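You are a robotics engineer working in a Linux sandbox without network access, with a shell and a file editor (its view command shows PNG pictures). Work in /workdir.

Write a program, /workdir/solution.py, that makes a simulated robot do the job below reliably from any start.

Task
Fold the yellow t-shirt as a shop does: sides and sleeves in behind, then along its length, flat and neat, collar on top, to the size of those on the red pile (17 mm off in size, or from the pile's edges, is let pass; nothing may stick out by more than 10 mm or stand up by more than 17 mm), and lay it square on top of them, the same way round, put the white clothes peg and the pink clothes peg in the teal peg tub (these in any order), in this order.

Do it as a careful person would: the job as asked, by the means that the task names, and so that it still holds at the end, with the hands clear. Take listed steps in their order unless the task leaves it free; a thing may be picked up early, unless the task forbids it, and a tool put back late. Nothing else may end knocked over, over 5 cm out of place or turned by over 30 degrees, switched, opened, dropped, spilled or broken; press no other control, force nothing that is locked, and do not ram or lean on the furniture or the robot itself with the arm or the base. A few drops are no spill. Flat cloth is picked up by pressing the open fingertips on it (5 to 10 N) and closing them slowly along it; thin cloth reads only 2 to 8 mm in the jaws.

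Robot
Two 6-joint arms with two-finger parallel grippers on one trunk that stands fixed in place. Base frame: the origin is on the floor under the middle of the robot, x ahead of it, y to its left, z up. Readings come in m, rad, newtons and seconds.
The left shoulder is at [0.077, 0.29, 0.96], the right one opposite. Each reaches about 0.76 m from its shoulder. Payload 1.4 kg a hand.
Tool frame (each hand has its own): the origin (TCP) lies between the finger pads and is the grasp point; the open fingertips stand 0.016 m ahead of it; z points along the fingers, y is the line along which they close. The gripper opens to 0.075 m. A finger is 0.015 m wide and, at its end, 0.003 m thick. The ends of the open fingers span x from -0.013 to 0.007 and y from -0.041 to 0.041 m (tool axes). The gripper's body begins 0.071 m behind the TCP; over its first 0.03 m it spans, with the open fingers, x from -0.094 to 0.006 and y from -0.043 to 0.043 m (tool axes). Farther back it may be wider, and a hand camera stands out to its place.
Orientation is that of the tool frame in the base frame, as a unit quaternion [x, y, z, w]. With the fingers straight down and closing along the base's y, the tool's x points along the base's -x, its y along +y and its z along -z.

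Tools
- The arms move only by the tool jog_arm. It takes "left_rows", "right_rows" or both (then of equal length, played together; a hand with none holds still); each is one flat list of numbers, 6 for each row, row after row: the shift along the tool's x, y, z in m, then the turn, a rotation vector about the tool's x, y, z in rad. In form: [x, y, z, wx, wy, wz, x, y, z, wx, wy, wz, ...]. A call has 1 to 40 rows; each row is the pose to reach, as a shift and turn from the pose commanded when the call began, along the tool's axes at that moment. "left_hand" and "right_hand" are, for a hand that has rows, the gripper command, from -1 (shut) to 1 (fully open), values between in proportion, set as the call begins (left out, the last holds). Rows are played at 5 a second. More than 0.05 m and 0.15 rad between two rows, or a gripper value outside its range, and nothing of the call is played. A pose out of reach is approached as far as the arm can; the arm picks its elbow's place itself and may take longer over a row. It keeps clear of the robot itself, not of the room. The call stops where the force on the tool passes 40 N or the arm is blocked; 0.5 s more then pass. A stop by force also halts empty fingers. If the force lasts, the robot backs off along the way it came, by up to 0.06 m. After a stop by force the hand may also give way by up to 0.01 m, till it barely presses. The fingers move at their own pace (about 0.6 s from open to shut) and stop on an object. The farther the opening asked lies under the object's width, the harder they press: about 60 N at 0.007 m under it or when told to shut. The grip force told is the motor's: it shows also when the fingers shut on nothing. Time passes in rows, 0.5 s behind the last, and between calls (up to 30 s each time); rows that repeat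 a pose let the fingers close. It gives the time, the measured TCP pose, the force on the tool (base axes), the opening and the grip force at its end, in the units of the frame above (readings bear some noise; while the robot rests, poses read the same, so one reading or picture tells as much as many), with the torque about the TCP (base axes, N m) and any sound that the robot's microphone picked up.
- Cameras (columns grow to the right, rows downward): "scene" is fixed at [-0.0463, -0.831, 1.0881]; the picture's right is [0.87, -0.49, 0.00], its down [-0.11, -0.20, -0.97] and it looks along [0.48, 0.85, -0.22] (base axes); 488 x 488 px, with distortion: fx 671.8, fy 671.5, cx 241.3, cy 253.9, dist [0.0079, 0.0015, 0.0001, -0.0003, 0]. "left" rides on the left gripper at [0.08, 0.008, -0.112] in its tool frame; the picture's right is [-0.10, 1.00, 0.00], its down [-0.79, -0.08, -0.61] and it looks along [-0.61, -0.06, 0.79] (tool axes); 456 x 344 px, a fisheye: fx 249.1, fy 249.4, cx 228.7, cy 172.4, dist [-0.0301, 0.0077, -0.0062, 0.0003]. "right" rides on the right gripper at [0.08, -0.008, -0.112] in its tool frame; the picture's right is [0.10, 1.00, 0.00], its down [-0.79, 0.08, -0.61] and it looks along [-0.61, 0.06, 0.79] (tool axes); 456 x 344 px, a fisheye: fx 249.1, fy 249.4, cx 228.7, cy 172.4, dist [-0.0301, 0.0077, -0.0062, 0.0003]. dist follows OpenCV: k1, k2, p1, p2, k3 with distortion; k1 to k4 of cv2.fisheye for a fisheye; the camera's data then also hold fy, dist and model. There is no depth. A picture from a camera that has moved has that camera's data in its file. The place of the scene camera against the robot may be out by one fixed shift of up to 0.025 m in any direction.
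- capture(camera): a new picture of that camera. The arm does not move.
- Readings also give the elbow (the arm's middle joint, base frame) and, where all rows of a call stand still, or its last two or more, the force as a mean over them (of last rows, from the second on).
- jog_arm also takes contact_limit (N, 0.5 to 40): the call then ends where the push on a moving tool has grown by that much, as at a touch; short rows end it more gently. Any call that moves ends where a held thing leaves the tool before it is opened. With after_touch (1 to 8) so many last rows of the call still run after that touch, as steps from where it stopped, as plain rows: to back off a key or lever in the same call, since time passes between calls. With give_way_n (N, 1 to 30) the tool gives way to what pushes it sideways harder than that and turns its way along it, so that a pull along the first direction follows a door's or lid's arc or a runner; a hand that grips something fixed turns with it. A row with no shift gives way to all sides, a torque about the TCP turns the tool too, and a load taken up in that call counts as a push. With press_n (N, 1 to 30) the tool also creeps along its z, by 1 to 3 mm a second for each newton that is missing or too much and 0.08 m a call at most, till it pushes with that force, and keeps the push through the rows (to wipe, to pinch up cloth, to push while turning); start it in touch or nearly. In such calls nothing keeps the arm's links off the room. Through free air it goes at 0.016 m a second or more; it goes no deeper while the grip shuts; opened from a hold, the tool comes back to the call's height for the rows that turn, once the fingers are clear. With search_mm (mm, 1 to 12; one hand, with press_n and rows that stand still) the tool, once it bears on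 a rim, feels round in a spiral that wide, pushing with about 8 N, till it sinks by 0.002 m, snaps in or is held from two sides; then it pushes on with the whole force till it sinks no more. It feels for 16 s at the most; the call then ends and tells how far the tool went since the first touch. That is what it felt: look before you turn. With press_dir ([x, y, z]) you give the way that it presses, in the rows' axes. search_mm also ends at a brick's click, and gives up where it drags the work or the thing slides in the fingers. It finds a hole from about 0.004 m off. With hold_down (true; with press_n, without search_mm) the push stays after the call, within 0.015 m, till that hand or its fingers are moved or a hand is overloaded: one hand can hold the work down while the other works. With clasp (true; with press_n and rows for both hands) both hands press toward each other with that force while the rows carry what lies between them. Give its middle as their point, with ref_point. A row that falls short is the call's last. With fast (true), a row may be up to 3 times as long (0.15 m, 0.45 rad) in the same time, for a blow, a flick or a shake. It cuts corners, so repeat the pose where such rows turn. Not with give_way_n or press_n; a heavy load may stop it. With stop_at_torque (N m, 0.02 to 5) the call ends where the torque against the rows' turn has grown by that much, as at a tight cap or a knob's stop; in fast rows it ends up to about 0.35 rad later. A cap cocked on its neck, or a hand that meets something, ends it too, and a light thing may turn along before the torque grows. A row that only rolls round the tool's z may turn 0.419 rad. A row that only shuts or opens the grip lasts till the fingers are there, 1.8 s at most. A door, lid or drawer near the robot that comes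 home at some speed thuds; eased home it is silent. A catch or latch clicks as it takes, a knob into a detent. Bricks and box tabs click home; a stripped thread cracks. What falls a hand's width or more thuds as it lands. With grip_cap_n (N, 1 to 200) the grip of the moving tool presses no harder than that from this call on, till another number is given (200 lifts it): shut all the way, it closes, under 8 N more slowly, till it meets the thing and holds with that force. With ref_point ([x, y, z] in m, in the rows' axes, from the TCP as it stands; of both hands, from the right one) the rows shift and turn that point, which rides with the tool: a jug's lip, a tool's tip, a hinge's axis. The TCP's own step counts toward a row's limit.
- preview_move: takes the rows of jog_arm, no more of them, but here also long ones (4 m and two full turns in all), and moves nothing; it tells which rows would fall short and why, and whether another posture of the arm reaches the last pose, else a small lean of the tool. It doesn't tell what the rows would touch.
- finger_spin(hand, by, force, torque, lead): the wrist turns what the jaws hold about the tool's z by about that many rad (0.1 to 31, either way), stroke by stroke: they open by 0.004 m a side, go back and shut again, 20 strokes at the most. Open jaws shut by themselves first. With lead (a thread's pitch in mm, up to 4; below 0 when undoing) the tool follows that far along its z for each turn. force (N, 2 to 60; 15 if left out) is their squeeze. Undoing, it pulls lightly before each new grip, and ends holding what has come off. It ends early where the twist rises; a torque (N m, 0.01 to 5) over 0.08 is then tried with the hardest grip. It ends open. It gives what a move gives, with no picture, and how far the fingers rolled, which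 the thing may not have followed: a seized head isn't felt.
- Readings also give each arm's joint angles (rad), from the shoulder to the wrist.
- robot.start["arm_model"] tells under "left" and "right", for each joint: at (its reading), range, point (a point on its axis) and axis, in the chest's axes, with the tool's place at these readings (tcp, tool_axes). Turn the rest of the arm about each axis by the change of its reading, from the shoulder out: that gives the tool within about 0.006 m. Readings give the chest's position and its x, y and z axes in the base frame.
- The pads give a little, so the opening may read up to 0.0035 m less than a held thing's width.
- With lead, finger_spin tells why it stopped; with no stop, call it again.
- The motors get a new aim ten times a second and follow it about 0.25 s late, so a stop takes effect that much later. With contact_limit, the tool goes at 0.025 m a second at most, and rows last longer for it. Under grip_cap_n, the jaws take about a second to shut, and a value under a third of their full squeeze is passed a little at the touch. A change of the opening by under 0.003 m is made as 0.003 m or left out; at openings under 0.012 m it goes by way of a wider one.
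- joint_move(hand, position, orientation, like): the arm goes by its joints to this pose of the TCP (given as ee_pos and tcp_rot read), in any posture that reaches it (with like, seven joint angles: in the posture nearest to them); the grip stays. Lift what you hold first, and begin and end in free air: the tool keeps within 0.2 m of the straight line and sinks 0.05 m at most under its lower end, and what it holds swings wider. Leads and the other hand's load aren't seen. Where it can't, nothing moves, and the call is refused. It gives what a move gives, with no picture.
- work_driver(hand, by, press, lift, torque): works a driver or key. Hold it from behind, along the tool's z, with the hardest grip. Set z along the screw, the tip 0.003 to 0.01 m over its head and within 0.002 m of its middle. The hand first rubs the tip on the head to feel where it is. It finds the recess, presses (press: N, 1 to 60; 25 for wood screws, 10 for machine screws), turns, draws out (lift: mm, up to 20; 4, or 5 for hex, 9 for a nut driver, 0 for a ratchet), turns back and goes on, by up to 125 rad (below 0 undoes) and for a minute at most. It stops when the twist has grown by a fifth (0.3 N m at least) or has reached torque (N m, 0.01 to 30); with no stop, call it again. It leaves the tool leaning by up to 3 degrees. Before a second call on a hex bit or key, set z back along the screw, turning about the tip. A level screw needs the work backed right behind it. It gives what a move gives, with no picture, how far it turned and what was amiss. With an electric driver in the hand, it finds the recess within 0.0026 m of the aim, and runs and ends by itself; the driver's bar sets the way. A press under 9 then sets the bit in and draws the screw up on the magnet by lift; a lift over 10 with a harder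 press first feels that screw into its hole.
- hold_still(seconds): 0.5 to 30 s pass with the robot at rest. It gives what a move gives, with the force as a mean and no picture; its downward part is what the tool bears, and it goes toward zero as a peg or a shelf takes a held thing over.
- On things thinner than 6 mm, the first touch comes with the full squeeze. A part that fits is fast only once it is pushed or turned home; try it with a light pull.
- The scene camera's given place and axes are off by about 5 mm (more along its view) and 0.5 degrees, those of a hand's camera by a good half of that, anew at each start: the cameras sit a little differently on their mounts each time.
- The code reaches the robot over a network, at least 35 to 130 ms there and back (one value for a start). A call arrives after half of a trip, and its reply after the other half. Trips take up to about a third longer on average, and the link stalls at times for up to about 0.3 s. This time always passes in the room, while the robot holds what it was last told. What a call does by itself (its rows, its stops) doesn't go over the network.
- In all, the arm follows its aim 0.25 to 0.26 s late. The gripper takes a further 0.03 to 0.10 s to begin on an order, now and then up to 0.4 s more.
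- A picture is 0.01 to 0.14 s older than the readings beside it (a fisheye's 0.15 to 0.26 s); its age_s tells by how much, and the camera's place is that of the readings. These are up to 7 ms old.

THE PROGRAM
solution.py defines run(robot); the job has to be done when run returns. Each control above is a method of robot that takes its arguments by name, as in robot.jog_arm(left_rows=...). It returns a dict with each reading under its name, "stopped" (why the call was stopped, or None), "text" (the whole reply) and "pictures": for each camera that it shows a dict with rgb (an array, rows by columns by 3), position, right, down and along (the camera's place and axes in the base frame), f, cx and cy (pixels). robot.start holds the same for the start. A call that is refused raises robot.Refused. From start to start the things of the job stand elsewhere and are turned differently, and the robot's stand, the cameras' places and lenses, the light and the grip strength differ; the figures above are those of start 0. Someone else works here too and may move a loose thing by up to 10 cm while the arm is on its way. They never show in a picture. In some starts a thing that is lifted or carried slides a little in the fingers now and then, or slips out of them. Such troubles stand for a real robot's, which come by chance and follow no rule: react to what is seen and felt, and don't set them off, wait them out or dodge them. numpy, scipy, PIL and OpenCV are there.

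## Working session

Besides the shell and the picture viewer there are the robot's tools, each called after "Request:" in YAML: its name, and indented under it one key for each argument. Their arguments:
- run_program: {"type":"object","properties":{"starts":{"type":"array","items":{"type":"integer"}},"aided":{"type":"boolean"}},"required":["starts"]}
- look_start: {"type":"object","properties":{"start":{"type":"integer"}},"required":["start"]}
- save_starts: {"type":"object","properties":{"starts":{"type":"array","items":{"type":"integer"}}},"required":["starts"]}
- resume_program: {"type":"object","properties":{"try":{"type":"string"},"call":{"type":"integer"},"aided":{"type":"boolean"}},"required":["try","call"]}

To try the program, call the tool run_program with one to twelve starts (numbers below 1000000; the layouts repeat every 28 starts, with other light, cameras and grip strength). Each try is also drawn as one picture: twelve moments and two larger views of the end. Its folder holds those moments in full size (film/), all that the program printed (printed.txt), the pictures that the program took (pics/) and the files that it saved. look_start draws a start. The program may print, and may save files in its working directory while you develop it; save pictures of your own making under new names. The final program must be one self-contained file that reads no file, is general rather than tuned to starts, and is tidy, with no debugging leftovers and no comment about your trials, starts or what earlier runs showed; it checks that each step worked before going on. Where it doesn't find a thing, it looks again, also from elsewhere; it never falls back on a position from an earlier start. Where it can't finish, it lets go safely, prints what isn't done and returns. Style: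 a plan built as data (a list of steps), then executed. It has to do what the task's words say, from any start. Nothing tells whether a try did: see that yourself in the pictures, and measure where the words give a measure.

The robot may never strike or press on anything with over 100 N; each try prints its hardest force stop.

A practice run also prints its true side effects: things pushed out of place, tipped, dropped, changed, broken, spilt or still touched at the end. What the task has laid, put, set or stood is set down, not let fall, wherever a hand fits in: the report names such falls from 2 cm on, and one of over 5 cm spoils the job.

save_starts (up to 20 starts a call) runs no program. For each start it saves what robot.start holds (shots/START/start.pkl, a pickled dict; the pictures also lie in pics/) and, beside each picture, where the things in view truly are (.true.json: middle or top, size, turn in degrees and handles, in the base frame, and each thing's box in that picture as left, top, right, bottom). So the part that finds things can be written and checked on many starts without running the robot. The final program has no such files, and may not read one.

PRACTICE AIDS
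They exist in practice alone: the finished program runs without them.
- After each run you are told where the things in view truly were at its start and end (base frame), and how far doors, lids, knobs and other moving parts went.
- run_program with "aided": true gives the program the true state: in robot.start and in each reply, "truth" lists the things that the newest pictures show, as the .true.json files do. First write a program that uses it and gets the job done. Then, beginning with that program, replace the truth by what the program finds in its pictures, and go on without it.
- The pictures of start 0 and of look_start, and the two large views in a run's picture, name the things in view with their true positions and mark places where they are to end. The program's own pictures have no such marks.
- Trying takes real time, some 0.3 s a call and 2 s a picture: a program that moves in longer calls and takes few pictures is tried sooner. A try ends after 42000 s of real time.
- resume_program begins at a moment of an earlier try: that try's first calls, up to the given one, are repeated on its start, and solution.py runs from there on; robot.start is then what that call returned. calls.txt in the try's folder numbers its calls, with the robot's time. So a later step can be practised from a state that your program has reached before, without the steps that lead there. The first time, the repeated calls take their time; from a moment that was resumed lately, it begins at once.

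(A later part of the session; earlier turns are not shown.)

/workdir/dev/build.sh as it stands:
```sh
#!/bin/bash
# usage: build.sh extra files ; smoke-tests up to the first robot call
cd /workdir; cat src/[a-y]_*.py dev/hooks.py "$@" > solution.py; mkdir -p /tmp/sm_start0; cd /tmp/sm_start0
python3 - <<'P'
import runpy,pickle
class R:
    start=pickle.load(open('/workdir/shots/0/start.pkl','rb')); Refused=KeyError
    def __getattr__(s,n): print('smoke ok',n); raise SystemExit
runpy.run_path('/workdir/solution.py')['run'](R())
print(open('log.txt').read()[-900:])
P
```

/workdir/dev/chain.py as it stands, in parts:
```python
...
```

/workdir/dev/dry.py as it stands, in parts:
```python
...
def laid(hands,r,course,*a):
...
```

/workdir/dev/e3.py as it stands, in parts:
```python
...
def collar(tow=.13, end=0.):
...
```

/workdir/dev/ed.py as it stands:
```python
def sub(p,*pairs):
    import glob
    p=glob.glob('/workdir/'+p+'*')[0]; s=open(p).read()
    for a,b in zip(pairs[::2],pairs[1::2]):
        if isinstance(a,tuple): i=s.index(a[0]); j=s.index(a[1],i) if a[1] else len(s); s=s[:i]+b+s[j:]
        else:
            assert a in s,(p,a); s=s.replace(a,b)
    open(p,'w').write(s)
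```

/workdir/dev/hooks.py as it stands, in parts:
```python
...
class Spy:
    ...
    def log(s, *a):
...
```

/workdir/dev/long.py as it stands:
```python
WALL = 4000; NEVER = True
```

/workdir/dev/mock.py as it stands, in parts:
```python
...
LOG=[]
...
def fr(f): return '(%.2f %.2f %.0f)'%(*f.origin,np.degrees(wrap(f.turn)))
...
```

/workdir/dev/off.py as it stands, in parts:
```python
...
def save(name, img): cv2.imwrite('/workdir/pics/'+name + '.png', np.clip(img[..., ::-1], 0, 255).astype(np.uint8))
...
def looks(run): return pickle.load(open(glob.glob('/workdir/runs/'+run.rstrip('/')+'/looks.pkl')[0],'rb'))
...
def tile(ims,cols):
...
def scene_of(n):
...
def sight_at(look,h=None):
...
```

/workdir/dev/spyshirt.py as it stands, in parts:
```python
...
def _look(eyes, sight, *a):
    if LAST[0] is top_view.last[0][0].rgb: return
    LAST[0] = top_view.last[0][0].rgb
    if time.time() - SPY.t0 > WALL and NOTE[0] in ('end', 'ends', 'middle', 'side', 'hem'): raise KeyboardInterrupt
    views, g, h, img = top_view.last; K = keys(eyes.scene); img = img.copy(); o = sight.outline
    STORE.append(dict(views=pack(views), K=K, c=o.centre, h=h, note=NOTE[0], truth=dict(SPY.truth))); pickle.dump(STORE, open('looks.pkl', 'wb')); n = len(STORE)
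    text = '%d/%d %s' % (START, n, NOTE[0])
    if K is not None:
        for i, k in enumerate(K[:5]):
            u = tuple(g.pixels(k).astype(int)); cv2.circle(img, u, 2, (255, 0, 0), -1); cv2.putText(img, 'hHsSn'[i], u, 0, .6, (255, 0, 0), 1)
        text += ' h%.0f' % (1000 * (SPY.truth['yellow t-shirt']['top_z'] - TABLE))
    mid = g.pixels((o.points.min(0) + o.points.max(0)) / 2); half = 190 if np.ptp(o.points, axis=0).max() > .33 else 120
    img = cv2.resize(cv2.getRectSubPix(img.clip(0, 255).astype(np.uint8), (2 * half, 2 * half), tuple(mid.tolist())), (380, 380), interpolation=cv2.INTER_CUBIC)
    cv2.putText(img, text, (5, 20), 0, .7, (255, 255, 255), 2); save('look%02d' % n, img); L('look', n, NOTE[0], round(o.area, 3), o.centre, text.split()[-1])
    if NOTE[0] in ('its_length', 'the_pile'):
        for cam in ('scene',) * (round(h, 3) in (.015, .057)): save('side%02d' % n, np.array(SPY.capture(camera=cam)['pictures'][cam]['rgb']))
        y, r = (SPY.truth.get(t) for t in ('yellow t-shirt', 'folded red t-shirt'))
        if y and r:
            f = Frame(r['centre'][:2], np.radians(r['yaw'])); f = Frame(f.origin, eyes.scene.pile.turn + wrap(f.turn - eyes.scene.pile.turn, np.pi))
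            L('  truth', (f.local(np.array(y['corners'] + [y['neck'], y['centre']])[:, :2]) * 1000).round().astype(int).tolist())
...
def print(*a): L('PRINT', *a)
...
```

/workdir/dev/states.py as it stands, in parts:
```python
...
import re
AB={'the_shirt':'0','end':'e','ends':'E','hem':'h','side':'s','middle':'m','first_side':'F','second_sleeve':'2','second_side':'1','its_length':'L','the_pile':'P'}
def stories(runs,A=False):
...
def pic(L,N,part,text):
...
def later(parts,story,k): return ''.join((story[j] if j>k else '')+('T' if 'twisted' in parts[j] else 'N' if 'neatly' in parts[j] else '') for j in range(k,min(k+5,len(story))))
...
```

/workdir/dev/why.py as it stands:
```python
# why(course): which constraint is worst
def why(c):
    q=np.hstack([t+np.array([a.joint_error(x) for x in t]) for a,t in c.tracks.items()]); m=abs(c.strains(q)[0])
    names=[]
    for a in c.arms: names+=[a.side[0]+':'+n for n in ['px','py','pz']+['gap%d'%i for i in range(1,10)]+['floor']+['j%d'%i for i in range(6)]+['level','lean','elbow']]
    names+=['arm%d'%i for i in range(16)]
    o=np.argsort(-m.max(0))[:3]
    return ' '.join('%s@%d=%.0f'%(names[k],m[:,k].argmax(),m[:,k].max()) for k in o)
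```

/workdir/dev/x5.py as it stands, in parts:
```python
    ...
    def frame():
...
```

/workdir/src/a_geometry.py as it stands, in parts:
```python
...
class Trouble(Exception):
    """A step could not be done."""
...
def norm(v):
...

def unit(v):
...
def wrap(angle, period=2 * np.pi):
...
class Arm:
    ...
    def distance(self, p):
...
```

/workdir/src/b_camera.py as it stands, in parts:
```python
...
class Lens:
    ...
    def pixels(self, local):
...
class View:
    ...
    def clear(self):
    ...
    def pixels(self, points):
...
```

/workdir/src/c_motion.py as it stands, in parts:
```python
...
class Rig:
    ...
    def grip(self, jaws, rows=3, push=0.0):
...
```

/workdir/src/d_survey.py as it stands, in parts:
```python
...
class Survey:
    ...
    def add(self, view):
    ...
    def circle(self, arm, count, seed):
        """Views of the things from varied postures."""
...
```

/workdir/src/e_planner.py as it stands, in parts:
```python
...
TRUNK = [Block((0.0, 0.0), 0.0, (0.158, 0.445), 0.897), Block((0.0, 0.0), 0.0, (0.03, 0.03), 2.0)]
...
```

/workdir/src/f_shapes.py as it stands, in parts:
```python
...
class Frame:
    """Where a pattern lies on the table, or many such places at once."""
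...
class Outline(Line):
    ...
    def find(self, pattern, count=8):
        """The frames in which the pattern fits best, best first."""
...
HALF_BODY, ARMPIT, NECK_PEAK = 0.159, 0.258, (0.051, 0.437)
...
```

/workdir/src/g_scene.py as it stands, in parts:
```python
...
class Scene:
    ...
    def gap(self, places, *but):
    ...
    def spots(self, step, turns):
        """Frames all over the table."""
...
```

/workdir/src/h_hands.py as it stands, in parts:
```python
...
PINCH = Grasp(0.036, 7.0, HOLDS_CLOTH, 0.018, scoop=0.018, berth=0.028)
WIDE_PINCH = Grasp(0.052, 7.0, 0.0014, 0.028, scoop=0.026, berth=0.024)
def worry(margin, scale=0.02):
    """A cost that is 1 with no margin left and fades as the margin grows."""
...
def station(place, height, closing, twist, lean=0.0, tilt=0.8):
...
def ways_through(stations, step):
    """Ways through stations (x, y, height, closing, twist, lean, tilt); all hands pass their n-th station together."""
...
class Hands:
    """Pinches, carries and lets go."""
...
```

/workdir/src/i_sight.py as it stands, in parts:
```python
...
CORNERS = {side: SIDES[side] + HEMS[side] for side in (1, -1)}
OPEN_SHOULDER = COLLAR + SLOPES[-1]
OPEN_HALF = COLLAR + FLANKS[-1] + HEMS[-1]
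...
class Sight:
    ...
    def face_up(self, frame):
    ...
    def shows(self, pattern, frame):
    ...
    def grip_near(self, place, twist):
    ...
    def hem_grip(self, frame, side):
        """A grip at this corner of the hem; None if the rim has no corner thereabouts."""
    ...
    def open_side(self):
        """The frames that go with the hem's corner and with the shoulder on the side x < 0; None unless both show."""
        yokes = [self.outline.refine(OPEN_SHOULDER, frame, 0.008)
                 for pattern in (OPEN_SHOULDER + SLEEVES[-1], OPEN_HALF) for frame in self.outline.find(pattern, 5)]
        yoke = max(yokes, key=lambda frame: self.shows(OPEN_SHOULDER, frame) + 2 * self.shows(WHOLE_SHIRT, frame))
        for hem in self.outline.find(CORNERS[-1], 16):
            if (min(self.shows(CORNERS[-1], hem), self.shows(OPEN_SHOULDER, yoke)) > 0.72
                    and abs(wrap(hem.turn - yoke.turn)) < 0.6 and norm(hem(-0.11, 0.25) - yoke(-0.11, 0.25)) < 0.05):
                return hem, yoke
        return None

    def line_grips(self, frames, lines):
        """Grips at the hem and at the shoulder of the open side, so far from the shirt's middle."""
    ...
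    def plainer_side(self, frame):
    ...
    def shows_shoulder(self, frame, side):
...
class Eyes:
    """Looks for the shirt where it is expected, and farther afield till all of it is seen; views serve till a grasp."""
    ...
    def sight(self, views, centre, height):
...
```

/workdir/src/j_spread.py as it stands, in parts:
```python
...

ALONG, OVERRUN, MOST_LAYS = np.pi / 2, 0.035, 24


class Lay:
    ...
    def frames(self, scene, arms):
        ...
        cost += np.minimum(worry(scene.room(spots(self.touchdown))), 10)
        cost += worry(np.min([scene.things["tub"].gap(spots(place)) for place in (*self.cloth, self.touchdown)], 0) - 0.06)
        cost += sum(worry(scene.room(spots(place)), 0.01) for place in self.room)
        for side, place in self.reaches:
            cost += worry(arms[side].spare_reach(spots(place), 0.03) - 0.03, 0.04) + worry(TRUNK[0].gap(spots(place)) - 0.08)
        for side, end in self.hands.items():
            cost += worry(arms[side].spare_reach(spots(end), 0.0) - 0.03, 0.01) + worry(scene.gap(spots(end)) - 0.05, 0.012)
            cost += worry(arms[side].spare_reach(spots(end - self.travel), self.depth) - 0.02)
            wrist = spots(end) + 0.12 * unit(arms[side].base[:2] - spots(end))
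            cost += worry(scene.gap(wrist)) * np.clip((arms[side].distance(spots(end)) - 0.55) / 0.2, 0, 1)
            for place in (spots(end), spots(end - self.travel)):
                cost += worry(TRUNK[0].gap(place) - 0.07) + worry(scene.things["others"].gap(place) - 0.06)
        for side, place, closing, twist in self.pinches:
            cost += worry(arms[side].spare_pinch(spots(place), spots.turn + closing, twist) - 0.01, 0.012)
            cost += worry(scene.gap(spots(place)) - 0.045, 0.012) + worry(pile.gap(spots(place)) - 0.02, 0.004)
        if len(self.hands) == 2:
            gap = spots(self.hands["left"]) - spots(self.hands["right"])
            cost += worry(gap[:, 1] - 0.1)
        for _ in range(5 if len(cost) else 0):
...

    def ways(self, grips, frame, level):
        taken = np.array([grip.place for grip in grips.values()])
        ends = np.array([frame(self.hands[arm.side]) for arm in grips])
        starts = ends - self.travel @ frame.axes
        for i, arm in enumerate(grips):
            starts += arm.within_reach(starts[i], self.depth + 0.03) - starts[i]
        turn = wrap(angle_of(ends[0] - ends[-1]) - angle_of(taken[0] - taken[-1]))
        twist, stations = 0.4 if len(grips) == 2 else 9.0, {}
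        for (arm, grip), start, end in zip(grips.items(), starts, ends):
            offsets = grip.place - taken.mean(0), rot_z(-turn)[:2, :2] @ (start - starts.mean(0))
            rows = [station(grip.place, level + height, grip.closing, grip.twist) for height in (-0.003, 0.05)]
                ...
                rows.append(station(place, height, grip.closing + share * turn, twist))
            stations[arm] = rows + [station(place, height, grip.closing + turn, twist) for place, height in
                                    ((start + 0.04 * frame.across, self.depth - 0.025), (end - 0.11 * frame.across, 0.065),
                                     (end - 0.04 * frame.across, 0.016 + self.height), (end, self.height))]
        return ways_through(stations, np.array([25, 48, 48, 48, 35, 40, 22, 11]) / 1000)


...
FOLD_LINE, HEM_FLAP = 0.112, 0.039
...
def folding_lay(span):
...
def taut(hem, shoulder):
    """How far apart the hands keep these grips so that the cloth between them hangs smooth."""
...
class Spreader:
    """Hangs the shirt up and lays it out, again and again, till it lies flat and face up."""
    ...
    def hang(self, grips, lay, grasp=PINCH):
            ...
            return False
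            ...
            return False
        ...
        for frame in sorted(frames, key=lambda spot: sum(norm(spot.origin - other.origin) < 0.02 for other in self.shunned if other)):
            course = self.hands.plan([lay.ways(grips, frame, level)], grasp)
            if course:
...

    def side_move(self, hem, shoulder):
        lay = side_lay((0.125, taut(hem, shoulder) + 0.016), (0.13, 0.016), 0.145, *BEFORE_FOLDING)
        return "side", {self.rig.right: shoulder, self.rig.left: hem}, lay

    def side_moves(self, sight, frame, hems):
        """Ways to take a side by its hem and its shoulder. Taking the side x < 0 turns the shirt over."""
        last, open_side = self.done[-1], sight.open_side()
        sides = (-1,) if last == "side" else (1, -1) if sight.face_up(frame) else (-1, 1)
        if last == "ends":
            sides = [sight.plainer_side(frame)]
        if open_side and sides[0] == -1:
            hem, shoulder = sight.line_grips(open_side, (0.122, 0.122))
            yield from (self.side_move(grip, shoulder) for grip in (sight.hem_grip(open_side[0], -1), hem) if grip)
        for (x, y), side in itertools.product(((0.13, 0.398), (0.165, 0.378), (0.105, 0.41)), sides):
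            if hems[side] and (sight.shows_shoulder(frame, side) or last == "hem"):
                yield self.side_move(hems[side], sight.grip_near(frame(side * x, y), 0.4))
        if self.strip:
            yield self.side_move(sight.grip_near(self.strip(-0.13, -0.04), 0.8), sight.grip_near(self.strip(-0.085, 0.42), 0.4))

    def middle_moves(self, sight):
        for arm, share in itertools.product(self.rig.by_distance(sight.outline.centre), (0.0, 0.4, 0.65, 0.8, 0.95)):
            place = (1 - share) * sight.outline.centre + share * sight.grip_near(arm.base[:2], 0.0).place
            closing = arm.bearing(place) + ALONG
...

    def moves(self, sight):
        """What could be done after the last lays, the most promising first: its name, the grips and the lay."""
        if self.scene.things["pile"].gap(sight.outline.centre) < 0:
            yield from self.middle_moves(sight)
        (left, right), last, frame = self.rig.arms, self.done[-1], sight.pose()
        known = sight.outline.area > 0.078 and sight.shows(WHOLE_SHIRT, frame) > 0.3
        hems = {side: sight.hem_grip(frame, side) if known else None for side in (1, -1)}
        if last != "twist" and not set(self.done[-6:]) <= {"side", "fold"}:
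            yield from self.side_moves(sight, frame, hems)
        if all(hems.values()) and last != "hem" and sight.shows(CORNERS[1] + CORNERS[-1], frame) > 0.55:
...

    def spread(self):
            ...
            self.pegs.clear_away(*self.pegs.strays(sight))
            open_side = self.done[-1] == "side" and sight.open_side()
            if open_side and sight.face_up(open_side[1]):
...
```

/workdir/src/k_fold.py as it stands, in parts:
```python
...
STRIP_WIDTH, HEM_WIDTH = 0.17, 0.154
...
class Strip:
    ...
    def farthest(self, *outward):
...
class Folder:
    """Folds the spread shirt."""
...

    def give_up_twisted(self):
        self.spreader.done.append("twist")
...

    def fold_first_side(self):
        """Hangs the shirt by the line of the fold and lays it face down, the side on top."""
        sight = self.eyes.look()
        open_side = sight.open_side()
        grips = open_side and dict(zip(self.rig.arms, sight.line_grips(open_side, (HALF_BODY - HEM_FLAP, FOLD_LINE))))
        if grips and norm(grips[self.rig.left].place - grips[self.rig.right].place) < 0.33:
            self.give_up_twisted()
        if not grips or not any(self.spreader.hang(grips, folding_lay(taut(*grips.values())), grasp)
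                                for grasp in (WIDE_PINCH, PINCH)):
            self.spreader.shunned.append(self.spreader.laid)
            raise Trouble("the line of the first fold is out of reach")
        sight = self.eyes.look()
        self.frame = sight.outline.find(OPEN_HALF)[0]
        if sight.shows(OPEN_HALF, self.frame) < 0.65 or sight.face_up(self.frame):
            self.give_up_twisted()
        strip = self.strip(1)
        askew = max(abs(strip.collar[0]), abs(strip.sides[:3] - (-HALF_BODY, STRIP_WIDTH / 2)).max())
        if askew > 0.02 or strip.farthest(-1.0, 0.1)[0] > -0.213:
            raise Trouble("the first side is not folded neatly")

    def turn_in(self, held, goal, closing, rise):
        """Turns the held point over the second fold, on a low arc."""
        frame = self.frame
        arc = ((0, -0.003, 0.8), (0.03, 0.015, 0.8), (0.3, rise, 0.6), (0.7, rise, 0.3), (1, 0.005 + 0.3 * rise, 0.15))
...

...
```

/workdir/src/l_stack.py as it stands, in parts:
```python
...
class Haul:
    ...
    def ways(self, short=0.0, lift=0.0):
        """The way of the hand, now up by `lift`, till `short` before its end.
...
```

```bash
cd /workdir && cat > /tmp/e.py <<'P'
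exec(open('/workdir/dev/states.py').read().split("if __name__")[0])
R={}
for r,s,parts,story in stories(['050','052','054','055'],None):
    L=open(r+'/log.txt').read().split('\n'); kind=None
    for i,l in enumerate(L):
        if m:=re.search(r' try (\w+)',l): kind=m[1]
        if 'STEP fold in the first' in l: kind='F'
        if (m:=re.search(r'  lay (\[.*\]) (\S+)',l)) and kind in('side','hem','F') and 'course' in L[i+1]:
            f=Frame(eval(m[1]),float(m[2])); p=f({'side':(.09,.39),'hem':(-.015,.14),'F':(.077,.39)}[kind])
            w=[int(x[1]) for x in re.findall(r'r:\w+@(\d+)=(\d+)',L[i+1]) if int(x[0])>int(L[i+1].split()[3])-5]
            if p[1]>.15: R.setdefault((round(p[1],2).item(),round(p[0],3).item(),kind),set()).add('M' if 'meet' in L[i+2] else max(w) if w else 0)
print([(k,*v) for k,v in sorted(R.items())])
P
python3 /tmp/e.py | tr -d "' " | sed 's/),((/  /g'
```

```text
[((0.16,0.309,F),0  0.17,0.24,side),0  0.17,0.246,side),0  0.17,0.253,side),0  0.18,0.262,side),0  0.18,0.333,side),0  0.19,0.253,side),0  0.19,0.335,side),0  0.22,0.297,side),0  0.24,0.272,side),0  0.26,0.246,F),0  0.26,0.258,side),0  0.26,0.286,side),0  0.27,0.221,F),0  0.28,0.216,F),0  0.28,0.231,hem),M  0.28,0.238,side),0  0.29,0.259,F),0  0.3,0.206,hem),0  0.31,0.208,F),0  0.31,0.214,side),0,M  0.31,0.215,F),0  0.31,0.227,side),0  0.31,0.246,F),0  0.32,0.196,hem),M  0.32,0.203,F),0  0.32,0.208,hem),M  0.32,0.211,hem),M  0.32,0.317,hem),0  0.33,0.196,hem),0  0.34,0.22,side),0  0.35,0.211,hem),M  0.35,0.213,side),0  0.35,0.224,hem),M  0.35,0.226,side),0  0.35,0.239,side),0,M  0.35,0.312,hem),0  0.35,0.317,hem),M  0.35,0.377,hem),0  0.36,0.198,hem),0,M,4,5  0.36,0.211,hem),0  0.36,0.214,hem),0,M,3,4  0.36,0.22,side),M,3  0.36,0.226,hem),0,M  0.36,0.228,side),0,M  0.36,0.245,side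),0,M  0.36,0.307,hem),0  0.36,0.317,hem),M  0.36,0.344,hem),0  0.36,0.357,hem),0  0.37,0.196,hem),9  0.37,0.198,hem),10,12,5,6  0.37,0.201,hem),5  0.37,0.204,hem),0  0.37,0.214,side),0,M,3,4,6,7,8,12,13  0.37,0.22,side),0,2,4,5,6,7,11,12  0.37,0.223,side),0,6,7,8,11,12  0.37,0.226,hem),M  0.37,0.226,side),0  0.37,0.227,side),0,11,6,7  0.37,0.238,hem),M  0.37,0.239,side),8,0,M,4  0.37,0.241,hem),0  0.37,0.319,hem),M  0.37,0.323,hem),0  0.37,0.369,hem),0  0.38,0.22,side),0,M,4  0.38,0.226,hem),0  0.38,0.299,hem),0  0.38,0.304,hem),0  0.38,0.312,hem),0  0.38,0.323,hem),0  0.38,0.324,hem),0  0.38,0.362,hem),0  0.39,0.204,hem),6,7  0.39,0.214,hem),M  0.39,0.214,side),8,9,10,11  0.39,0.215,side),0,2,3,4,9  0.39,0.22,side),8,9,5  0.39,0.226,side),0,8,M  0.39,0.228,hem),0  0.39,0.228,side),0,M,5  0.39,0.241,hem),M,2,5  0.39,0.304,hem),4  0.39,0.31,hem),0  0.39,0.317,hem),0,M  0.4,0.207,hem),9  0.4,0.214,side),0,M,8,9,11,12,13,14,15,20  0.4,0.215,side),0,M,7,11,12,13,14,16,21  0.4,0.216,hem),M  0.4,0.226,side),M,5,6,13,20  0.4,0.228,side),0,1,M,5,14,17,18  0.4,0.25,hem),6  0.41,0.198,hem),12  0.41,0.201,hem),5,6,9,11,12,14,17  0.41,0.214,hem),0  0.41,0.216,side),M,3,4  0.41,0.225,hem),M  0.41,0.228,side),0  0.41,0.233,hem),0  0.41,0.258,hem),0  0.42,0.188,hem),23  0.42,0.201,hem),19  0.42,0.201,side),6,7  0.42,0.204,hem),13,14,15  0.42,0.208,hem),0,5,6,16,18,19,20  0.42,0.213,side),8,9,12,14,15,16,19,24,25  0.42,0.214,side),M,4  0.42,0.226,side),6,7,8,9,15,18,19,23,24  0.43,0.196,hem),22  0.43,0.203,side),32,34,35,13,18,19,21,22,23,24,28,29,30  0.43,0.208,hem),8,17  0.43,0.213,side),17,18,19,25  0.43,0.226,side),16,11,20,21  0.43,0.228,side),25  0.43,0.238,hem),16,18,7  0.44,0.188,side),32,34,35,20,22,23,24,25,26,27,29,31  0.44,0.203,side),18,19,20,21,23,28,29  0.44,0.208,side),24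,20,30  0.44,0.22,hem),20  0.44,0.226,side),17,20,21,22,23,29  0.44,0.244,hem),13  0.44,0.25,hem),0  0.45,0.182,side),32,33,37,38,29,30,31  0.45,0.191,hem),23  0.46,0.191,side),34,35,36,38,39,40,41)]
```

```bash
cd /workdir && python3 - <<'P'
exec(open('dev/ed.py').read())
sub('src/j', """            wrist = spots(end) + 0.12 * unit(arms[side].base[:2] - spots(end))
            cost += worry(scene.gap(wrist)) * np.clip((arms[side].distance(spots(end)) - 0.55) / 0.2, 0, 1)
""", """            wrist, far = spots(end) + 0.12 * unit(arms[side].base[:2] - spots(end)), arms[side].distance(spots(end))
            cost += worry(scene.gap(wrist)) * np.clip((far - 0.55) / 0.2, 0, 1)
            cost += worry(np.maximum(0.67 - far, TRUNK[0].gap(spots(end)) - 0.11), 0.006)
""")
P
cat > dev/retry.py <<'P'
# retry.py A|M regex RUNS: what the present code would do in the recorded states
import sys; argv=sys.argv; sys.argv=argv[:1]
exec(open('/workdir/dev/mock.py').read().split("def to_packet")[0]); exec(open('/workdir/dev/states.py').read().split("if __name__")[0].split('\n',2)[2])
ims=[]
for r,s,parts,story in stories(argv[3:],argv[1]=='A'):
    Ls=None
    if s%28 in eval(os.environ.get('SKIP','()')): continue
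    for k in range(len(parts)):
        if re.search(argv[2]+'$',story[:k+1]):
            Ls=Ls or pickle.load(open(r+'/looks.pkl','rb')); sc=scene_of(s); rig=sc.rig; hands=Hands(rig,sc); eyes=Eyes(rig,sc); A=sight_at(Ls[k])
            class P: clear_away=lambda *a:0; strays=lambda *a:[]
            sp=Spreader(rig,sc,hands,eyes,P); fo=Folder(rig,sc,hands,eyes,sp); sp.done+=[p.split()[1] for p in parts[:k+1]]
            m=re.findall(r'lay (\[.*\]) (\S+)',parts[k-1]); sp.laid=Frame(eval(m[-1][0]),float(m[-1][1])) if m else None
            _h=sp.hang; got=[]
            def hang(g,l,*a):
                if _h(g,l,*a): got.append((g,l)); return True
            def look(*a):
                if got: raise KeyError
                return A
            sp.hang=hang; eyes.look=look; LOG.clear(); t=''
            try: sp.spread(); fo.fold_first_side()
            except KeyError: pass
            except Trouble as e: t=str(e)[-8:]
            print(s,k+1,story[k:k+2],'->',sp.done[-1],t,fr(sp.laid) if got else '',len(LOG),LOG[0][:50] if len(LOG)>1 else '',flush=True)
            im=pic(Ls[k],200,'','%d/%d %s %s'%(s,k+1,sp.done[-1],t))
            if got:
                for g in got[0][0].values(): cv2.circle(im,tuple(pic.g.pixels(g.place).astype(int)),3,(0,0,255),-1)
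                cv2.polylines(im,[pic.g.pixels(sp.laid(got[0][1].rim.points)).astype(np.int32)],True,(255,255,255))
            ims.append(im)
save('tmp',tile(ims,9))
P
SKIP='(18,)' python3 dev/retry.py A '[hs]' 052 054 055
```

```text
198 10 sF -> fold  (0.36 0.64 174) 1 
201 4 hx -> side  (0.53 0.61 151) 4 rl!(r:gap5@50=6 r:pz@50=3 r:gap2@50=3)
201 18 se -> twist  twisted  0 
201 21 sF -> fold  (0.38 0.68 174) 1 
211 4 sF -> fold  (0.24 0.68 -172) 1 
211 19 ss -> side  (0.57 0.54 147) 1 
211 20 sx -> fold  (0.24 0.68 -172) 1 
211 25 s -> middle  (0.15 0.75 142) 1 
226 12 ss -> side  (0.55 0.56 138) 1 
226 13 sF -> fold  (0.36 0.64 174) 1 
229 4 se -> twist  twisted  0 
229 11 he -> side  (0.53 0.61 151) 4 rl!(r:gap5@50=7 r:pz@50=4 r:gap2@50=4)
229 18 sF -> fold  (0.38 0.68 174) 1 
239 7 hm -> middle  (0.15 0.75 142) 1 
239 11 se -> end  (0.35 0.19 -80) 1 
239 14 ss -> side  (0.57 0.54 147) 1 
239 15 ss -> fold of reach  0 
239 16 ss -> fold  (0.24 0.68 -172) 1 
239 17 sx -> fold  (0.24 0.68 -172) 1 
254 4 hs -> side  (0.55 0.56 138) 1 
254 5 se -> end  (0.38 0.16 -80) 1 
254 10 se -> end  (0.38 0.16 -80) 1 
257 13 se -> end  (0.42 0.16 -67) 1 
257 16 se -> end  (0.42 0.16 -67) 1 
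257 19 se -> end  (0.42 0.16 -67) 1 
257 22 se -> end  (0.42 0.16 -67) 1 
267 4 hm -> middle  (0.15 0.75 142) 1 
282 20 sx -> fold  (0.36 0.64 174) 1 
282 24 sF -> fold  (0.36 0.64 174) 1 
285 5 he -> end  (0.41 0.65 92) 16 rl!(r:gap5@50=8 l:gap3@11=6 l:gap5@11=6)
285 8 se -> side  (0.54 0.61 142) 1 
285 11 se -> side  (0.54 0.61 142) 1 
285 14 se -> side  (0.54 0.61 142) 1 
285 19 se -> end  (0.42 0.16 -67) 1 
285 22 se -> end  (0.42 0.16 -67) 1 
285 26 s -> side  (0.54 0.61 142) 1 
295 4 hm -> middle  (0.15 0.75 142) 1 
```

View /workdir/pics/tmp.png

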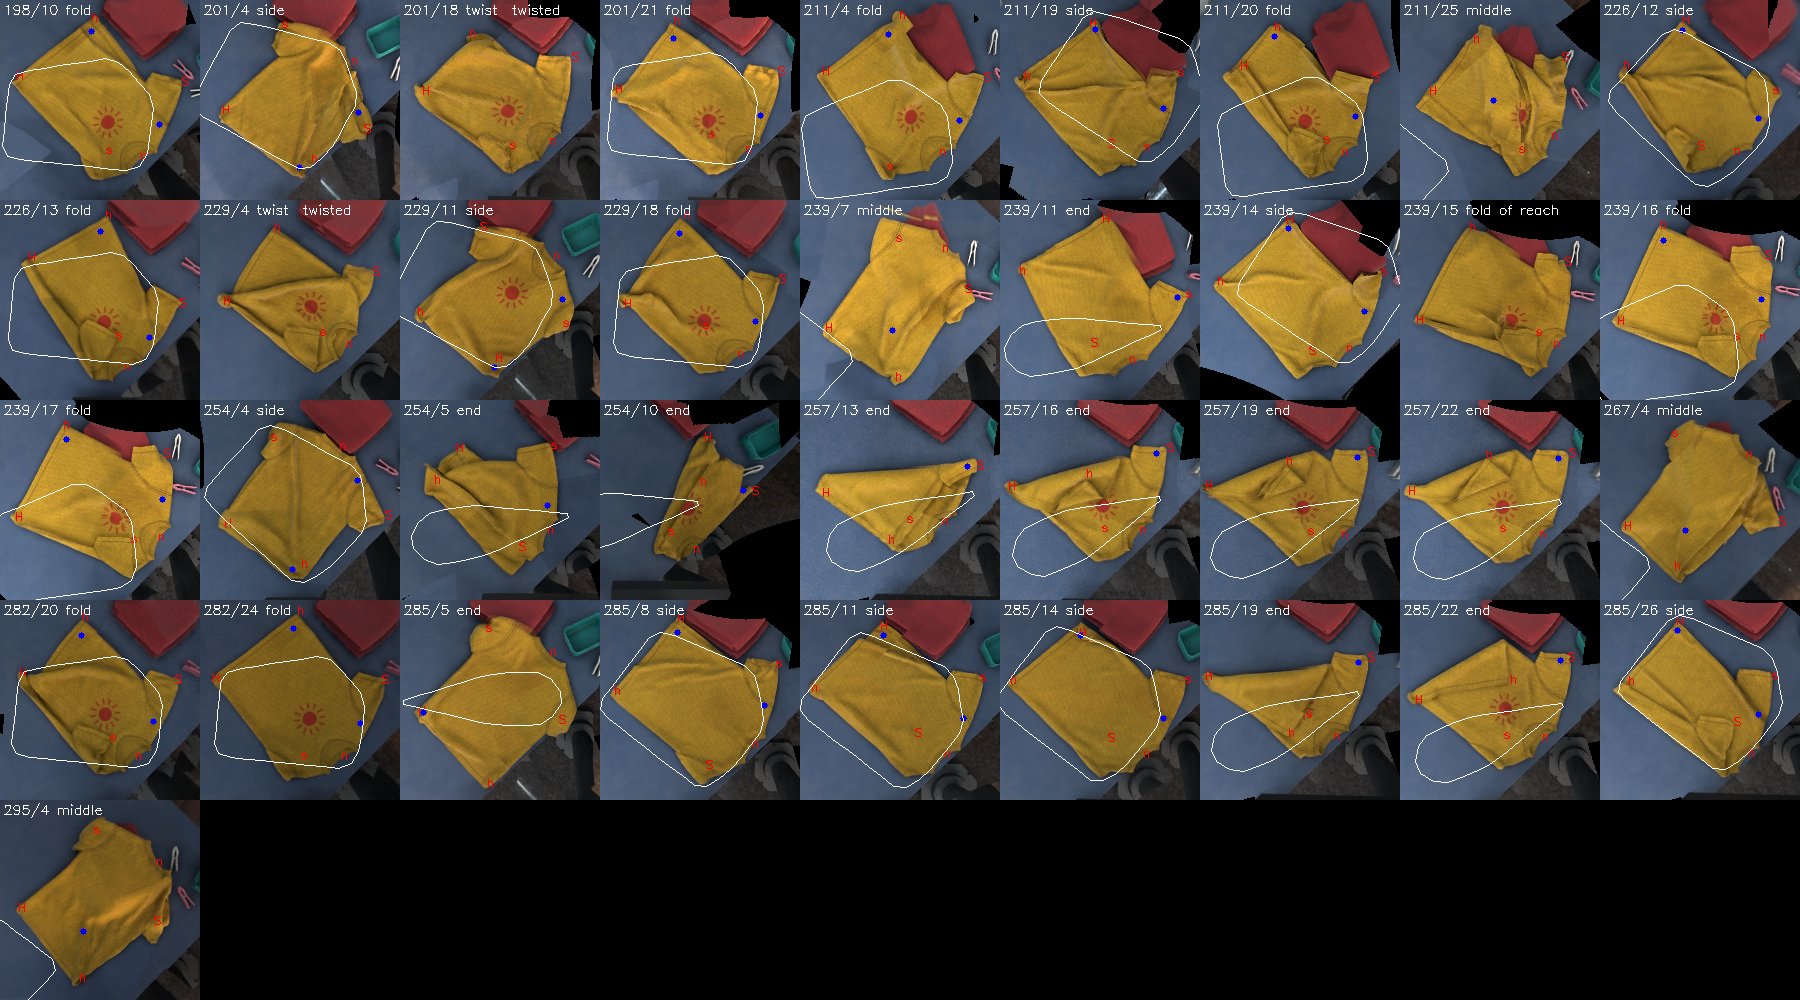

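```bash
cd /workdir && python3 - <<'P'
exec(open('dev/ed.py').read())
sub('src/j',
"""            stations[arm] = rows + [station(place, height, grip.closing + turn, twist) for place, height in
                                    ((start + 0.04 * frame.across, self.depth - 0.025), (end - 0.11 * frame.across, 0.065),
                                     (end - 0.04 * frame.across, 0.016 + self.height), (end, self.height))]
        return ways_through(stations, np.array([25, 48, 48, 48, 35, 40, 22, 11]) / 1000)
""",
"""            laying = [(start + 0.13 * frame.across, self.depth + 0.03), (start, self.depth + 0.03)] * swings
            laying += [(start + 0.04 * frame.across, self.depth - 0.025), (end - 0.11 * frame.across, 0.065),
                       (end - 0.04 * frame.across, 0.016 + self.height), (end, self.height)]
            stations[arm] = rows + [station(place, height, grip.closing + turn, twist) for place, height in laying]
        return ways_through(stations, np.array([25, 48, 48, 48] + [48, 48] * swings + [35 / (1 + swings), 40, 22, 11]) / 1000)
""",
"    def ways(self, grips, frame, level):\n", '''    def ways(self, grips, frame, level, swings):
        """Up from this `level`, so many times to and fro to let folds fall out, then down and along the table."""
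''',
"lay.ways(grips, frame, level)]", "lay.ways(grips, frame, level, 0 if self.done[-1] in FLAT else 2)]",
"ALONG, OVERRUN, MOST_LAYS = np.pi / 2, 0.035, 24\n", 'ALONG, OVERRUN, MOST_LAYS = np.pi / 2, 0.035, 24\nFLAT = {"hem", "side", "same side", "fold"}\n',
"""    def side_move(self, hem, shoulder):
""", """    def side_move(self, hem, shoulder, name="side"):
""", """return "side", {self.rig.right: shoulder""", """return name, {self.rig.right: shoulder""",
("        sides = (-1,) if last == \"side\"", "        if open_side and sides"),
"""        sides = (-1,) if last in ("side", "same side") else (1, -1) if sight.face_up(frame) else (-1, 1)
        if last == "ends":
            sides = [sight.plainer_side(frame)]
        if last == "side" and not open_side and hems[1] and sight.shows_shoulder(frame, 1):
            yield self.side_move(hems[1], sight.grip_near(frame(0.12, 0.405), 0.4), "same side")
""",
"""        if self.scene.things["pile"].gap(sight.outline.centre) < 0:
            yield from self.middle_moves(sight)
""", "",
"""        if last != "twist" and not set(self.done[-6:]) <= {"side", "fold"}:
""", """        if not known and self.scene.things["pile"].gap(sight.outline.centre) < 0:
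            yield from self.middle_moves(sight)
        if last != "twist" and not set(self.done[-7:]) <= FLAT:
""",
"""open_side = self.done[-1] == "side" and sight.open_side()""", """open_side = self.done[-1] in ("side", "same side") and sight.open_side()""")
sub('src/i', """                    and abs(wrap(hem.turn - yoke.turn)) < 0.6 and norm(hem(-0.11, 0.25) - yoke(-0.11, 0.25)) < 0.05):
""", """                    and abs(wrap(hem.turn - yoke.turn)) < 0.6 and norm(hem(-0.11, 0.25) - yoke(-0.11, 0.25)) < 0.05):
""")
P
cat > /tmp/e.py <<'P'
exec(open('/workdir/dev/states.py').read().split("if __name__")[0])
for r,s,parts,story in stories(sys.argv[1:],None):
    Ls=None
    for k in range(1,len(parts)):
        if story[k]=='s':
            Ls=Ls or pickle.load(open(r+'/looks.pkl','rb')); A=sight_at(Ls[k]); o=A.open_side()
            if o:
                g=list(A.line_grips(o,(HALF_BODY-HEM_FLAP,FOLD_LINE)))
                print('%.0f %.0f %.2f %s %s'%(1000*norm(o[0](-.159,0)-o[1](-.21,.343)),1000*norm(g[0].place-g[1].place),wrap(o[1].turn-o[0].turn),'A'*(s%28 in (2,5,15,18))+story[k-1],later(parts,story,k)))
P
(python3 /tmp/e.py 050 052 > /tmp/a.txt 2>&1 & python3 /tmp/e.py 054 055 > /tmp/b.txt 2>&1; wait); cat /tmp/a.txt /tmp/b.txt | sort | paste - - - - 
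```

```text
257 286 0.47 s TeeeE	275 291 0.34 F TeEhs	275 299 0.30 s sTeeE	277 305 0.33 s Te
283 305 0.36 s TeeEe	305 306 0.04 AE TeEsFT	305 308 0.10 AE TeEeE	309 313 0.12 s sTeEx
311 329 0.21 s TeEhs	313 306 -0.01 AE eEeE	313 321 0.15 F TeeEe	314 327 0.20 s Te
315 308 0.01 AE TeEeE	315 312 0.06 AE sxTxe	322 317 0.02 s TeExs	323 333 0.15 E FNsTee
328 331 0.07 s FNsTeE	329 339 0.08 As ssxTe	330 337 0.08 s FTeEe	331 322 -0.02 s sTe
331 329 -0.03 s TeEhs	332 331 0.01 E sFTeE	333 336 0.07 E F22L	335 332 0.02 E sTeEh
336 342 0.07 A0 	337 333 -0.01 s sF22	337 333 0.00 AE FTexx	337 335 0.00 x F22L
337 339 0.06 s FTeEe	339 332 -0.02 E sF22	340 334 -0.01 AE sssxT	340 335 -0.01 E F22L
340 338 -0.02 F FN	340 342 0.00 As xTeeE	341 338 -0.08 AE xTeEs	341 338 0.02 E sF22
341 343 -0.00 As xTxeE	342 339 0.01 E sF22	342 342 0.01 s F22L	342 343 0.00 AE eEse
342 343 0.00 s F22L	342 346 -0.01 As sxTee	343 330 -0.04 s F22L	343 343 -0.02 s FT
343 349 0.04 As F22L	343 350 0.05 s F22L	345 337 -0.06 E sFNsF	345 345 -0.05 s F22L
345 345 0.00 s ssTe	346 340 -0.06 s ssTeE	346 342 -0.02 h sF22	346 345 0.00 AE F22L
346 348 0.01 s F22L	347 348 -0.01 s F22L	348 340 -0.04 h sF22	348 346 -0.01 E F22L
349 340 -0.09 E sFT	349 342 -0.07 s sTeEh	349 343 -0.03 h F22L	349 344 -0.04 s F22L
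349 355 -0.02 AE eEss	350 343 -0.10 E F22L	350 345 -0.03 E ssee	350 346 -0.03 h FNsFN
350 350 -0.01 AE F22L	351 332 -0.17 h sF22	351 349 -0.02 s F22L	351 352 -0.01 s F22L
352 342 -0.08 h sF22	352 348 -0.06 s F22L	353 342 -0.09 E sF22	353 343 -0.06 E F22L
353 343 -0.08 E sssF	353 347 -0.06 h sF22	353 349 -0.06 s F22L	354 348 -0.05 s FNsF2
354 350 -0.02 s ssF2	355 337 -0.20 h sssTe	355 339 -0.12 h sF22	355 347 -0.10 s F22L
355 351 -0.07 h FNsFTe	355 354 -0.04 s F22L	356 346 -0.08 h sF22	356 350 -0.05 h sF22
357 347 -0.07 h F22L	357 347 -0.13 F FTeEh	357 350 -0.04 h F22L	357 350 -0.10 s F22L
357 350 -0.12 AE F22e	358 349 -0.08 AE eEse	359 350 -0.09 h ssee	359 350 -0.09 s F22L
360 345 -0.09 h sF22	360 348 -0.11 s F22L	360 349 -0.05 h sF22	360 349 -0.13 F F22L
360 352 -0.06 h sF22	360 353 -0.06 s seeE	361 346 -0.11 s seeE	362 348 -0.13 h eeEs
363 339 -0.27 AE sF22	363 347 -0.16 AE FTeEx	363 357 -0.06 h sF22	363 358 -0.05 s F22L
364 342 -0.13 h sF22	364 345 -0.19 s eeEh	364 349 -0.09 h sssTe	364 354 -0.12 s F22L
365 348 -0.13 s eeEs	365 351 -0.13 h F22L	365 358 -0.07 h sF22	365 361 -0.03 h xF22
366 354 -0.14 s FTeEe	367 350 -0.12 h sF22	367 351 -0.18 s F22L	367 356 -0.14 s F22L
367 360 -0.11 s F22L	368 343 -0.16 E seEs	369 351 -0.12 s sFTeE	374 349 -0.19 h F22L
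375 343 -0.22 h sFNsTe	377 356 -0.19 AE eEeE		
```

```bash
cd /workdir && python3 - <<'P'
exec(open('dev/ed.py').read())
sub('src/i', ('        """The frames that go with the hem', '        yokes ='), '''        """The frames that go with the hem's corner and the shoulder on the side x < 0; None unless it lies smooth."""
''',
("            if (min(self.shows(CORNERS[-1], hem)", "                return hem, yoke"),
"""            in_line = abs(wrap(hem.turn - yoke.turn)) < 0.4 and norm(hem(-0.11, 0.25) - yoke(-0.11, 0.25)) < 0.05
            pleated = norm(hem(-HALF_BODY, 0.0) - yoke(-0.21, 0.343)) < 0.333
            if in_line and not pleated and min(self.shows(CORNERS[-1], hem), self.shows(OPEN_SHOULDER, yoke)) > 0.72:
""")
sub('src/j', ("    def side_moves(", "    def middle_moves"), '''    def side_moves(self, sight, frame, hems):
        """Ways to take a side by its hem and its shoulder. Taking the side x < 0 turns the shirt over."""
        last, open_side = self.done[-1], sight.open_side()
        name, sides = "side", (1, -1) if sight.face_up(frame) else (-1, 1)
        if last == "ends":
            sides = (sight.plainer_side(frame),)
        elif last in ("side", "same side"):
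            name, sides = ("side", (-1,)) if open_side else ("same side", (1,) if last == "side" else ())
        if open_side and sides[0] == -1:
            hem, shoulder = sight.line_grips(open_side, (0.122, 0.122))
            yield from (self.side_move(grip, shoulder) for grip in (sight.hem_grip(open_side[0], -1), hem) if grip)
        for (x, y), side in itertools.product(((0.13, 0.398), (0.165, 0.378), (0.105, 0.41)), sides):
            if hems[side] and (sight.shows_shoulder(frame, side) or last == "hem"):
                yield self.side_move(hems[side], sight.grip_near(frame(side * x, y), 0.4), name)
        if self.strip:
            yield self.side_move(sight.grip_near(self.strip(-0.13, -0.04), 0.8), sight.grip_near(self.strip(-0.085, 0.42), 0.4))

''')
sub('src/k', ("    def give_up_twisted", "    def turn_in"), '''    def fold_first_side(self):
        """Hangs the shirt by the line of the fold and lays it face down, the side on top."""
        sight = self.eyes.look()
        open_side = sight.open_side()
        grips = open_side and dict(zip(self.rig.arms, sight.line_grips(open_side, (HALF_BODY - HEM_FLAP, FOLD_LINE))))
        if not grips or not any(self.spreader.hang(grips, folding_lay(taut(*grips.values())), grasp)
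                                for grasp in (WIDE_PINCH, PINCH)):
            self.spreader.shunned.append(self.spreader.laid)
            raise Trouble("the line of the first fold is out of reach")
        if not self.first_side_neat():
            self.spreader.done.append("twist")
            raise Trouble("the first side is not folded neatly")

    def first_side_neat(self):
        sight = self.eyes.look()
        self.frame = sight.outline.find(OPEN_HALF)[0]
        if sight.shows(OPEN_HALF, self.frame) < 0.65 or sight.face_up(self.frame):
            return False
        strip = self.strip(1)
        askew = max(abs(strip.collar[0]), abs(strip.sides[:3] - (-HALF_BODY, STRIP_WIDTH / 2)).max())
        return askew < 0.02 and strip.farthest(-1.0, 0.1)[0] < -0.213

''')
P
grep -h -B3 "first side is not folded neatly" runs/05*/log.txt | grep strip | cut -c1-200; cat dev/dry.py | head -50
```

```text
[1676|463|c283]   strip [[-173, -172, -163, -189, -231, -210], [85, 90, 90, 90, 88, 90]] 0.4268 collar [0.009, 0.403] hem [-0.171, 0.009] tip [-0.237, 0.326] [0.425, 0.47] 3.0145
[1929|530|c319]   strip [[-155, -154, -148, -171, -216, -186], [88, 90, 89, 89, 85, 100]] 0.4243 collar [0.032, 0.397] hem [-0.155, 0.011] tip [-0.216, 0.314] [0.425, 0.473] 3.052
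[712|286|c200]   strip [[-213, -207, -194, -199, -230, -193], [88, 88, 91, 89, 89, 87]] 0.4294 collar [0.01, 0.406] hem [-0.211, 0.02] tip [-0.231, 0.315] [0.443, 0.406] 3.0625
[1014|337|c221]   strip [[-132, -141, -148, -203, -241, -193], [89, 89, 89, 91, 89, 86]] 0.4239 collar [-0.006, 0.408] hem [-0.118, -0.006] tip [-0.241, 0.298] [0.403, 0.519] 3.0838
[1921|574|c344]   strip [[-127, -132, -133, -195, -221, -164], [101, 86, 87, 89, 91, 94]] 0.425 collar [0.012, 0.41] hem [-0.116, -0.005] tip [-0.221, 0.293] [0.44, 0.448] 3.1439
[1594|480|c304]   strip [[-165, -171, -179, -223, -262, -216], [86, 85, 87, 86, 84, 93]] 0.4321 collar [-0.011, 0.416] hem [-0.155, 0.003] tip [-0.262, 0.311] [0.458, 0.421] 3.0999
# whole solution.py (with hooks) against a fake robot with ideal cloth: python3 dev/dry.py layout [tail]
import os,sys,pickle
N=int(sys.argv[1]); os.makedirs('/tmp/dry_start%d'%N,exist_ok=True); os.chdir('/tmp/dry_start%d'%N)
exec(open('/workdir/solution.py').read())
class R:
  def capture(camera): return dict(pictures={camera:dict(rgb=np.zeros((4,4,3)))})
  start=pickle.load(open('/workdir/shots/0/start.pkl','rb')); Refused=KeyError
def keep_scene(sc): pass
def play(s,tracks,jaws=None,push=0.,settle=0):
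    for a,t in tracks.items(): a.aim=a.read=a.command=np.array(t[-1]); a.in_step=True; a.width=.0065; s.commands(a,t,np.broadcast_to(push,len(t)))
    return True
Rig.grip=lambda s,j,*a: [setattr(x,'width',0) for x in j]
Rig.play=play; Rig.allows=lambda s,t: True
HALF=[(0,0),(.159,0),(.159,.258),*CUFF,(.21,.343),(.173,.373),SHOULDER_END]+HALF_COLLAR; FULL=np.array(HALF+mirrored(HALF)); W={}
def explore(sc):
    load_scene(sc,N); W.update(P=cv2.convexHull(np.float32(disc(sc.shirt.mean(0),.1)))[:,0],up=None,sc=sc); [sc.things.pop(p,0) for p in PEGS]
    for a in sc.rig.arms: a.aim=a.rest_joints()
    SPY.truth={'yellow t-shirt':dict(own_corners=[[0,0,0]]*2+[[.4,.2,0]]*2,neck=[0,0,0],corners=[[0,0,0]]*4,centre=[0,0,0],top_z=.75),'folded red t-shirt':dict(centre=[0,0,0],yaw=0)}
Scene.explore=explore
def clear_away(s,*n): pass
Pegs.strays=lambda s,x: []; Inspector.thickness=lambda s: .035
Pegs.clear_away=Pegs.put_in_tub=clear_away; Scene.find_pile=lambda s: None
def snap(rig,arm):
    v=View(arm,None); g=Grid((.5,.2),.6,.001); im=np.zeros((g.size,g.size,3),np.uint8); im[:]=(70,90,125); cv2.fillPoly(im,[g.pixels(W['P']).round().astype(np.int32)],(180,140,30))
    if W['up'] is not None: cv2.circle(im,tuple(g.pixels(W['up']).astype(int)),25,(170,50,30),-1)
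    v.rgb=g.sample(im,v.ground(np.stack(np.meshgrid(np.arange(456),np.arange(344)),-1),W.get('h',.005))); v.rgb[300:,170:290]=60; return v
Rig.snap=snap
watch(Lay,'ways',lambda s,r,g,f,*a: W.update(lay=s,f=f))
def laid(hands,r,course,*a):
    f,lay,w=W['f'],W['lay'],course.ways; n=NOTE[0]; RECT=np.array([(-.094,-.115),(.094,-.115),(.094,.115),(-.094,.115)]); mid=np.mean([x.places[-1,:2] for x in w],0)
    if n in('any','end'): W.update(P=f(lay.rim.widened(.01)))
    elif n=='ends':
        g=Frame((0,0),f.turn+np.pi-.9); g=Frame(f(0,.5)-g(.159,0),g.turn); W.update(P=g(FULL[1:-4]))
    elif n=='side': W.update(P=f(FULL.clip(-1,[.15,1])),up=f(0,.283))
    elif n=='first_side': W.update(P=f(FULL.clip(-1,[.097,1])),up=None)
    elif n=='second_side': pass
    elif n=='second_sleeve': W.update(P=f(FULL.clip([-.09,-1],[.097,1])))
    else:
        g=Frame(mid+.075*f.up,f.turn+np.pi) if n=='its_length' else W['sc'].pile if n=='the_pile' else Frame(Frame(mid,w[0].closing[-1]-np.pi)(-.082,.015),w[0].closing[-1]-np.pi)
        W.update(P=g(RECT),up=g(0,-.04),h=.015+.042*(n=='the_pile'))
watch(Hands,'set_down',laid)
PK=np.array([(-.094,-.113),(.094,-.113),(.094,.089),*np.subtract(HALF_COLLAR+mirrored(HALF_COLLAR),(0,.324)),(-.094,.089)])
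def hauled(h,r,short=None,*a):
    if short is None: return
    t=h.turn_at(short); f=Frame(Frame(r[h.arm].places[-1,:2],t)(-HOLD),t); W.update(P=f(PK),up=f(0,-.04),h=.055)
watch(Haul,'ways',hauled)
run(R); builtins.print(''.join(l[:170] for l in open('log.txt').readlines()[-int((sys.argv+[4])[2]):]))
```

```bash
cd /workdir && sed -i 's/"same side"/"retake"/g' src/j_spread.py && sed -i "s/'middle':'m',/'middle':'m','retake':'r',/" dev/chain.py dev/states.py && sed -i "s/'side', 'hem'): raise/'side', 'hem', 'retake'): raise/" dev/spyshirt.py && bash dev/build.sh dev/spyon.py dev/spyshirt.py && timeout 200 python3 dev/dry.py 143 14; grep -c "course" /tmp/dry_start143/log.txt; grep "course" /tmp/dry_start143/log.txt | head -8 | cut -c1-120; timeout 150 python3 dev/dry.py 229 8
```

```text
smoke ok joint_move
[24|0|c1]   truth [[0, 0], [0, 0], [0, 0], [0, 0], [0, 0], [0, 0]]
[24|0|c1] True   seen [-2, -3] area 0.042 cam [308, 267] hand [69, -74]
[24|0|c1]   haul r 0.18 cost 3.4 from [69, -74] -0.01 tw [0.09, 0.09, 0.08] expect [10] -0.024 end [73, -83] -0.024
[24|0|c1]   follow True [6.5] [[0.0, -0.0, 0.0]]
[24|0|c1]   open from [6.5]
[24|0|c1] STEP see that it lies neat on the pile
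[25|0|c1] look 11 the_pile 0.04 [0.599, -0.279] h10
[25|0|c2]   truth [[0, 0], [0, 0], [0, 0], [0, 0], [0, 0], [0, 0]]
[25|0|c2]   packet [0.188, 0.224] [0.604, -0.278] 4.854
[25|0|c2]   bulge 1
[25|0|c2]   RESULT [188, 224] [189, 225] [1, -1] -0.024 rclf [3, -3, 2, 0] b 1 h 35 -32 share 0.53
[25|0|c2] STEP put the white peg in the tub
[25|0|c2] STEP put the pink peg in the tub
[25|0|c2] PRINT Done.

8
[4|0|c0]   course l 70 128 1.2 
[7|0|c0]   course rl 58 79 1.3 
[11|0|c0]   course rl 63 334 1.7 
[15|0|c0]   course lr 44 96 1.7 
[17|0|c0]   course l 24 36 1.8 
[18|0|c0]   course l 31 41 1.1 
[19|0|c0]   course lr 42 291 2.6 
[23|0|c1]   course r 72 172 2.1 
[29|0|c1] look 11 the_pile 0.039 [0.699, 0.3] h10
[29|0|c2]   truth [[0, 0], [0, 0], [0, 0], [0, 0], [0, 0], [0, 0]]
[29|0|c2]   packet [0.187, 0.224] [0.702, 0.304] 5.6503
[29|0|c2]   bulge 1
[29|0|c2]   RESULT [187, 224] [188, 224] [-1, -2] 0.006 rclf [0, -5, 1, 1] b 1 h 35 -32 share 0.53
[29|0|c2] STEP put the white peg in the tub
[29|0|c2] STEP put the pink peg in the tub
[29|0|c2] PRINT Done.
```

```bash
cd /workdir && cp -r src old/src056 && echo 'WALL = 4200; NEVER = True' > dev/long.py && bash dev/build.sh dev/spyon.py dev/spyshirt.py dev/long.py
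```

```text
smoke ok joint_move
```

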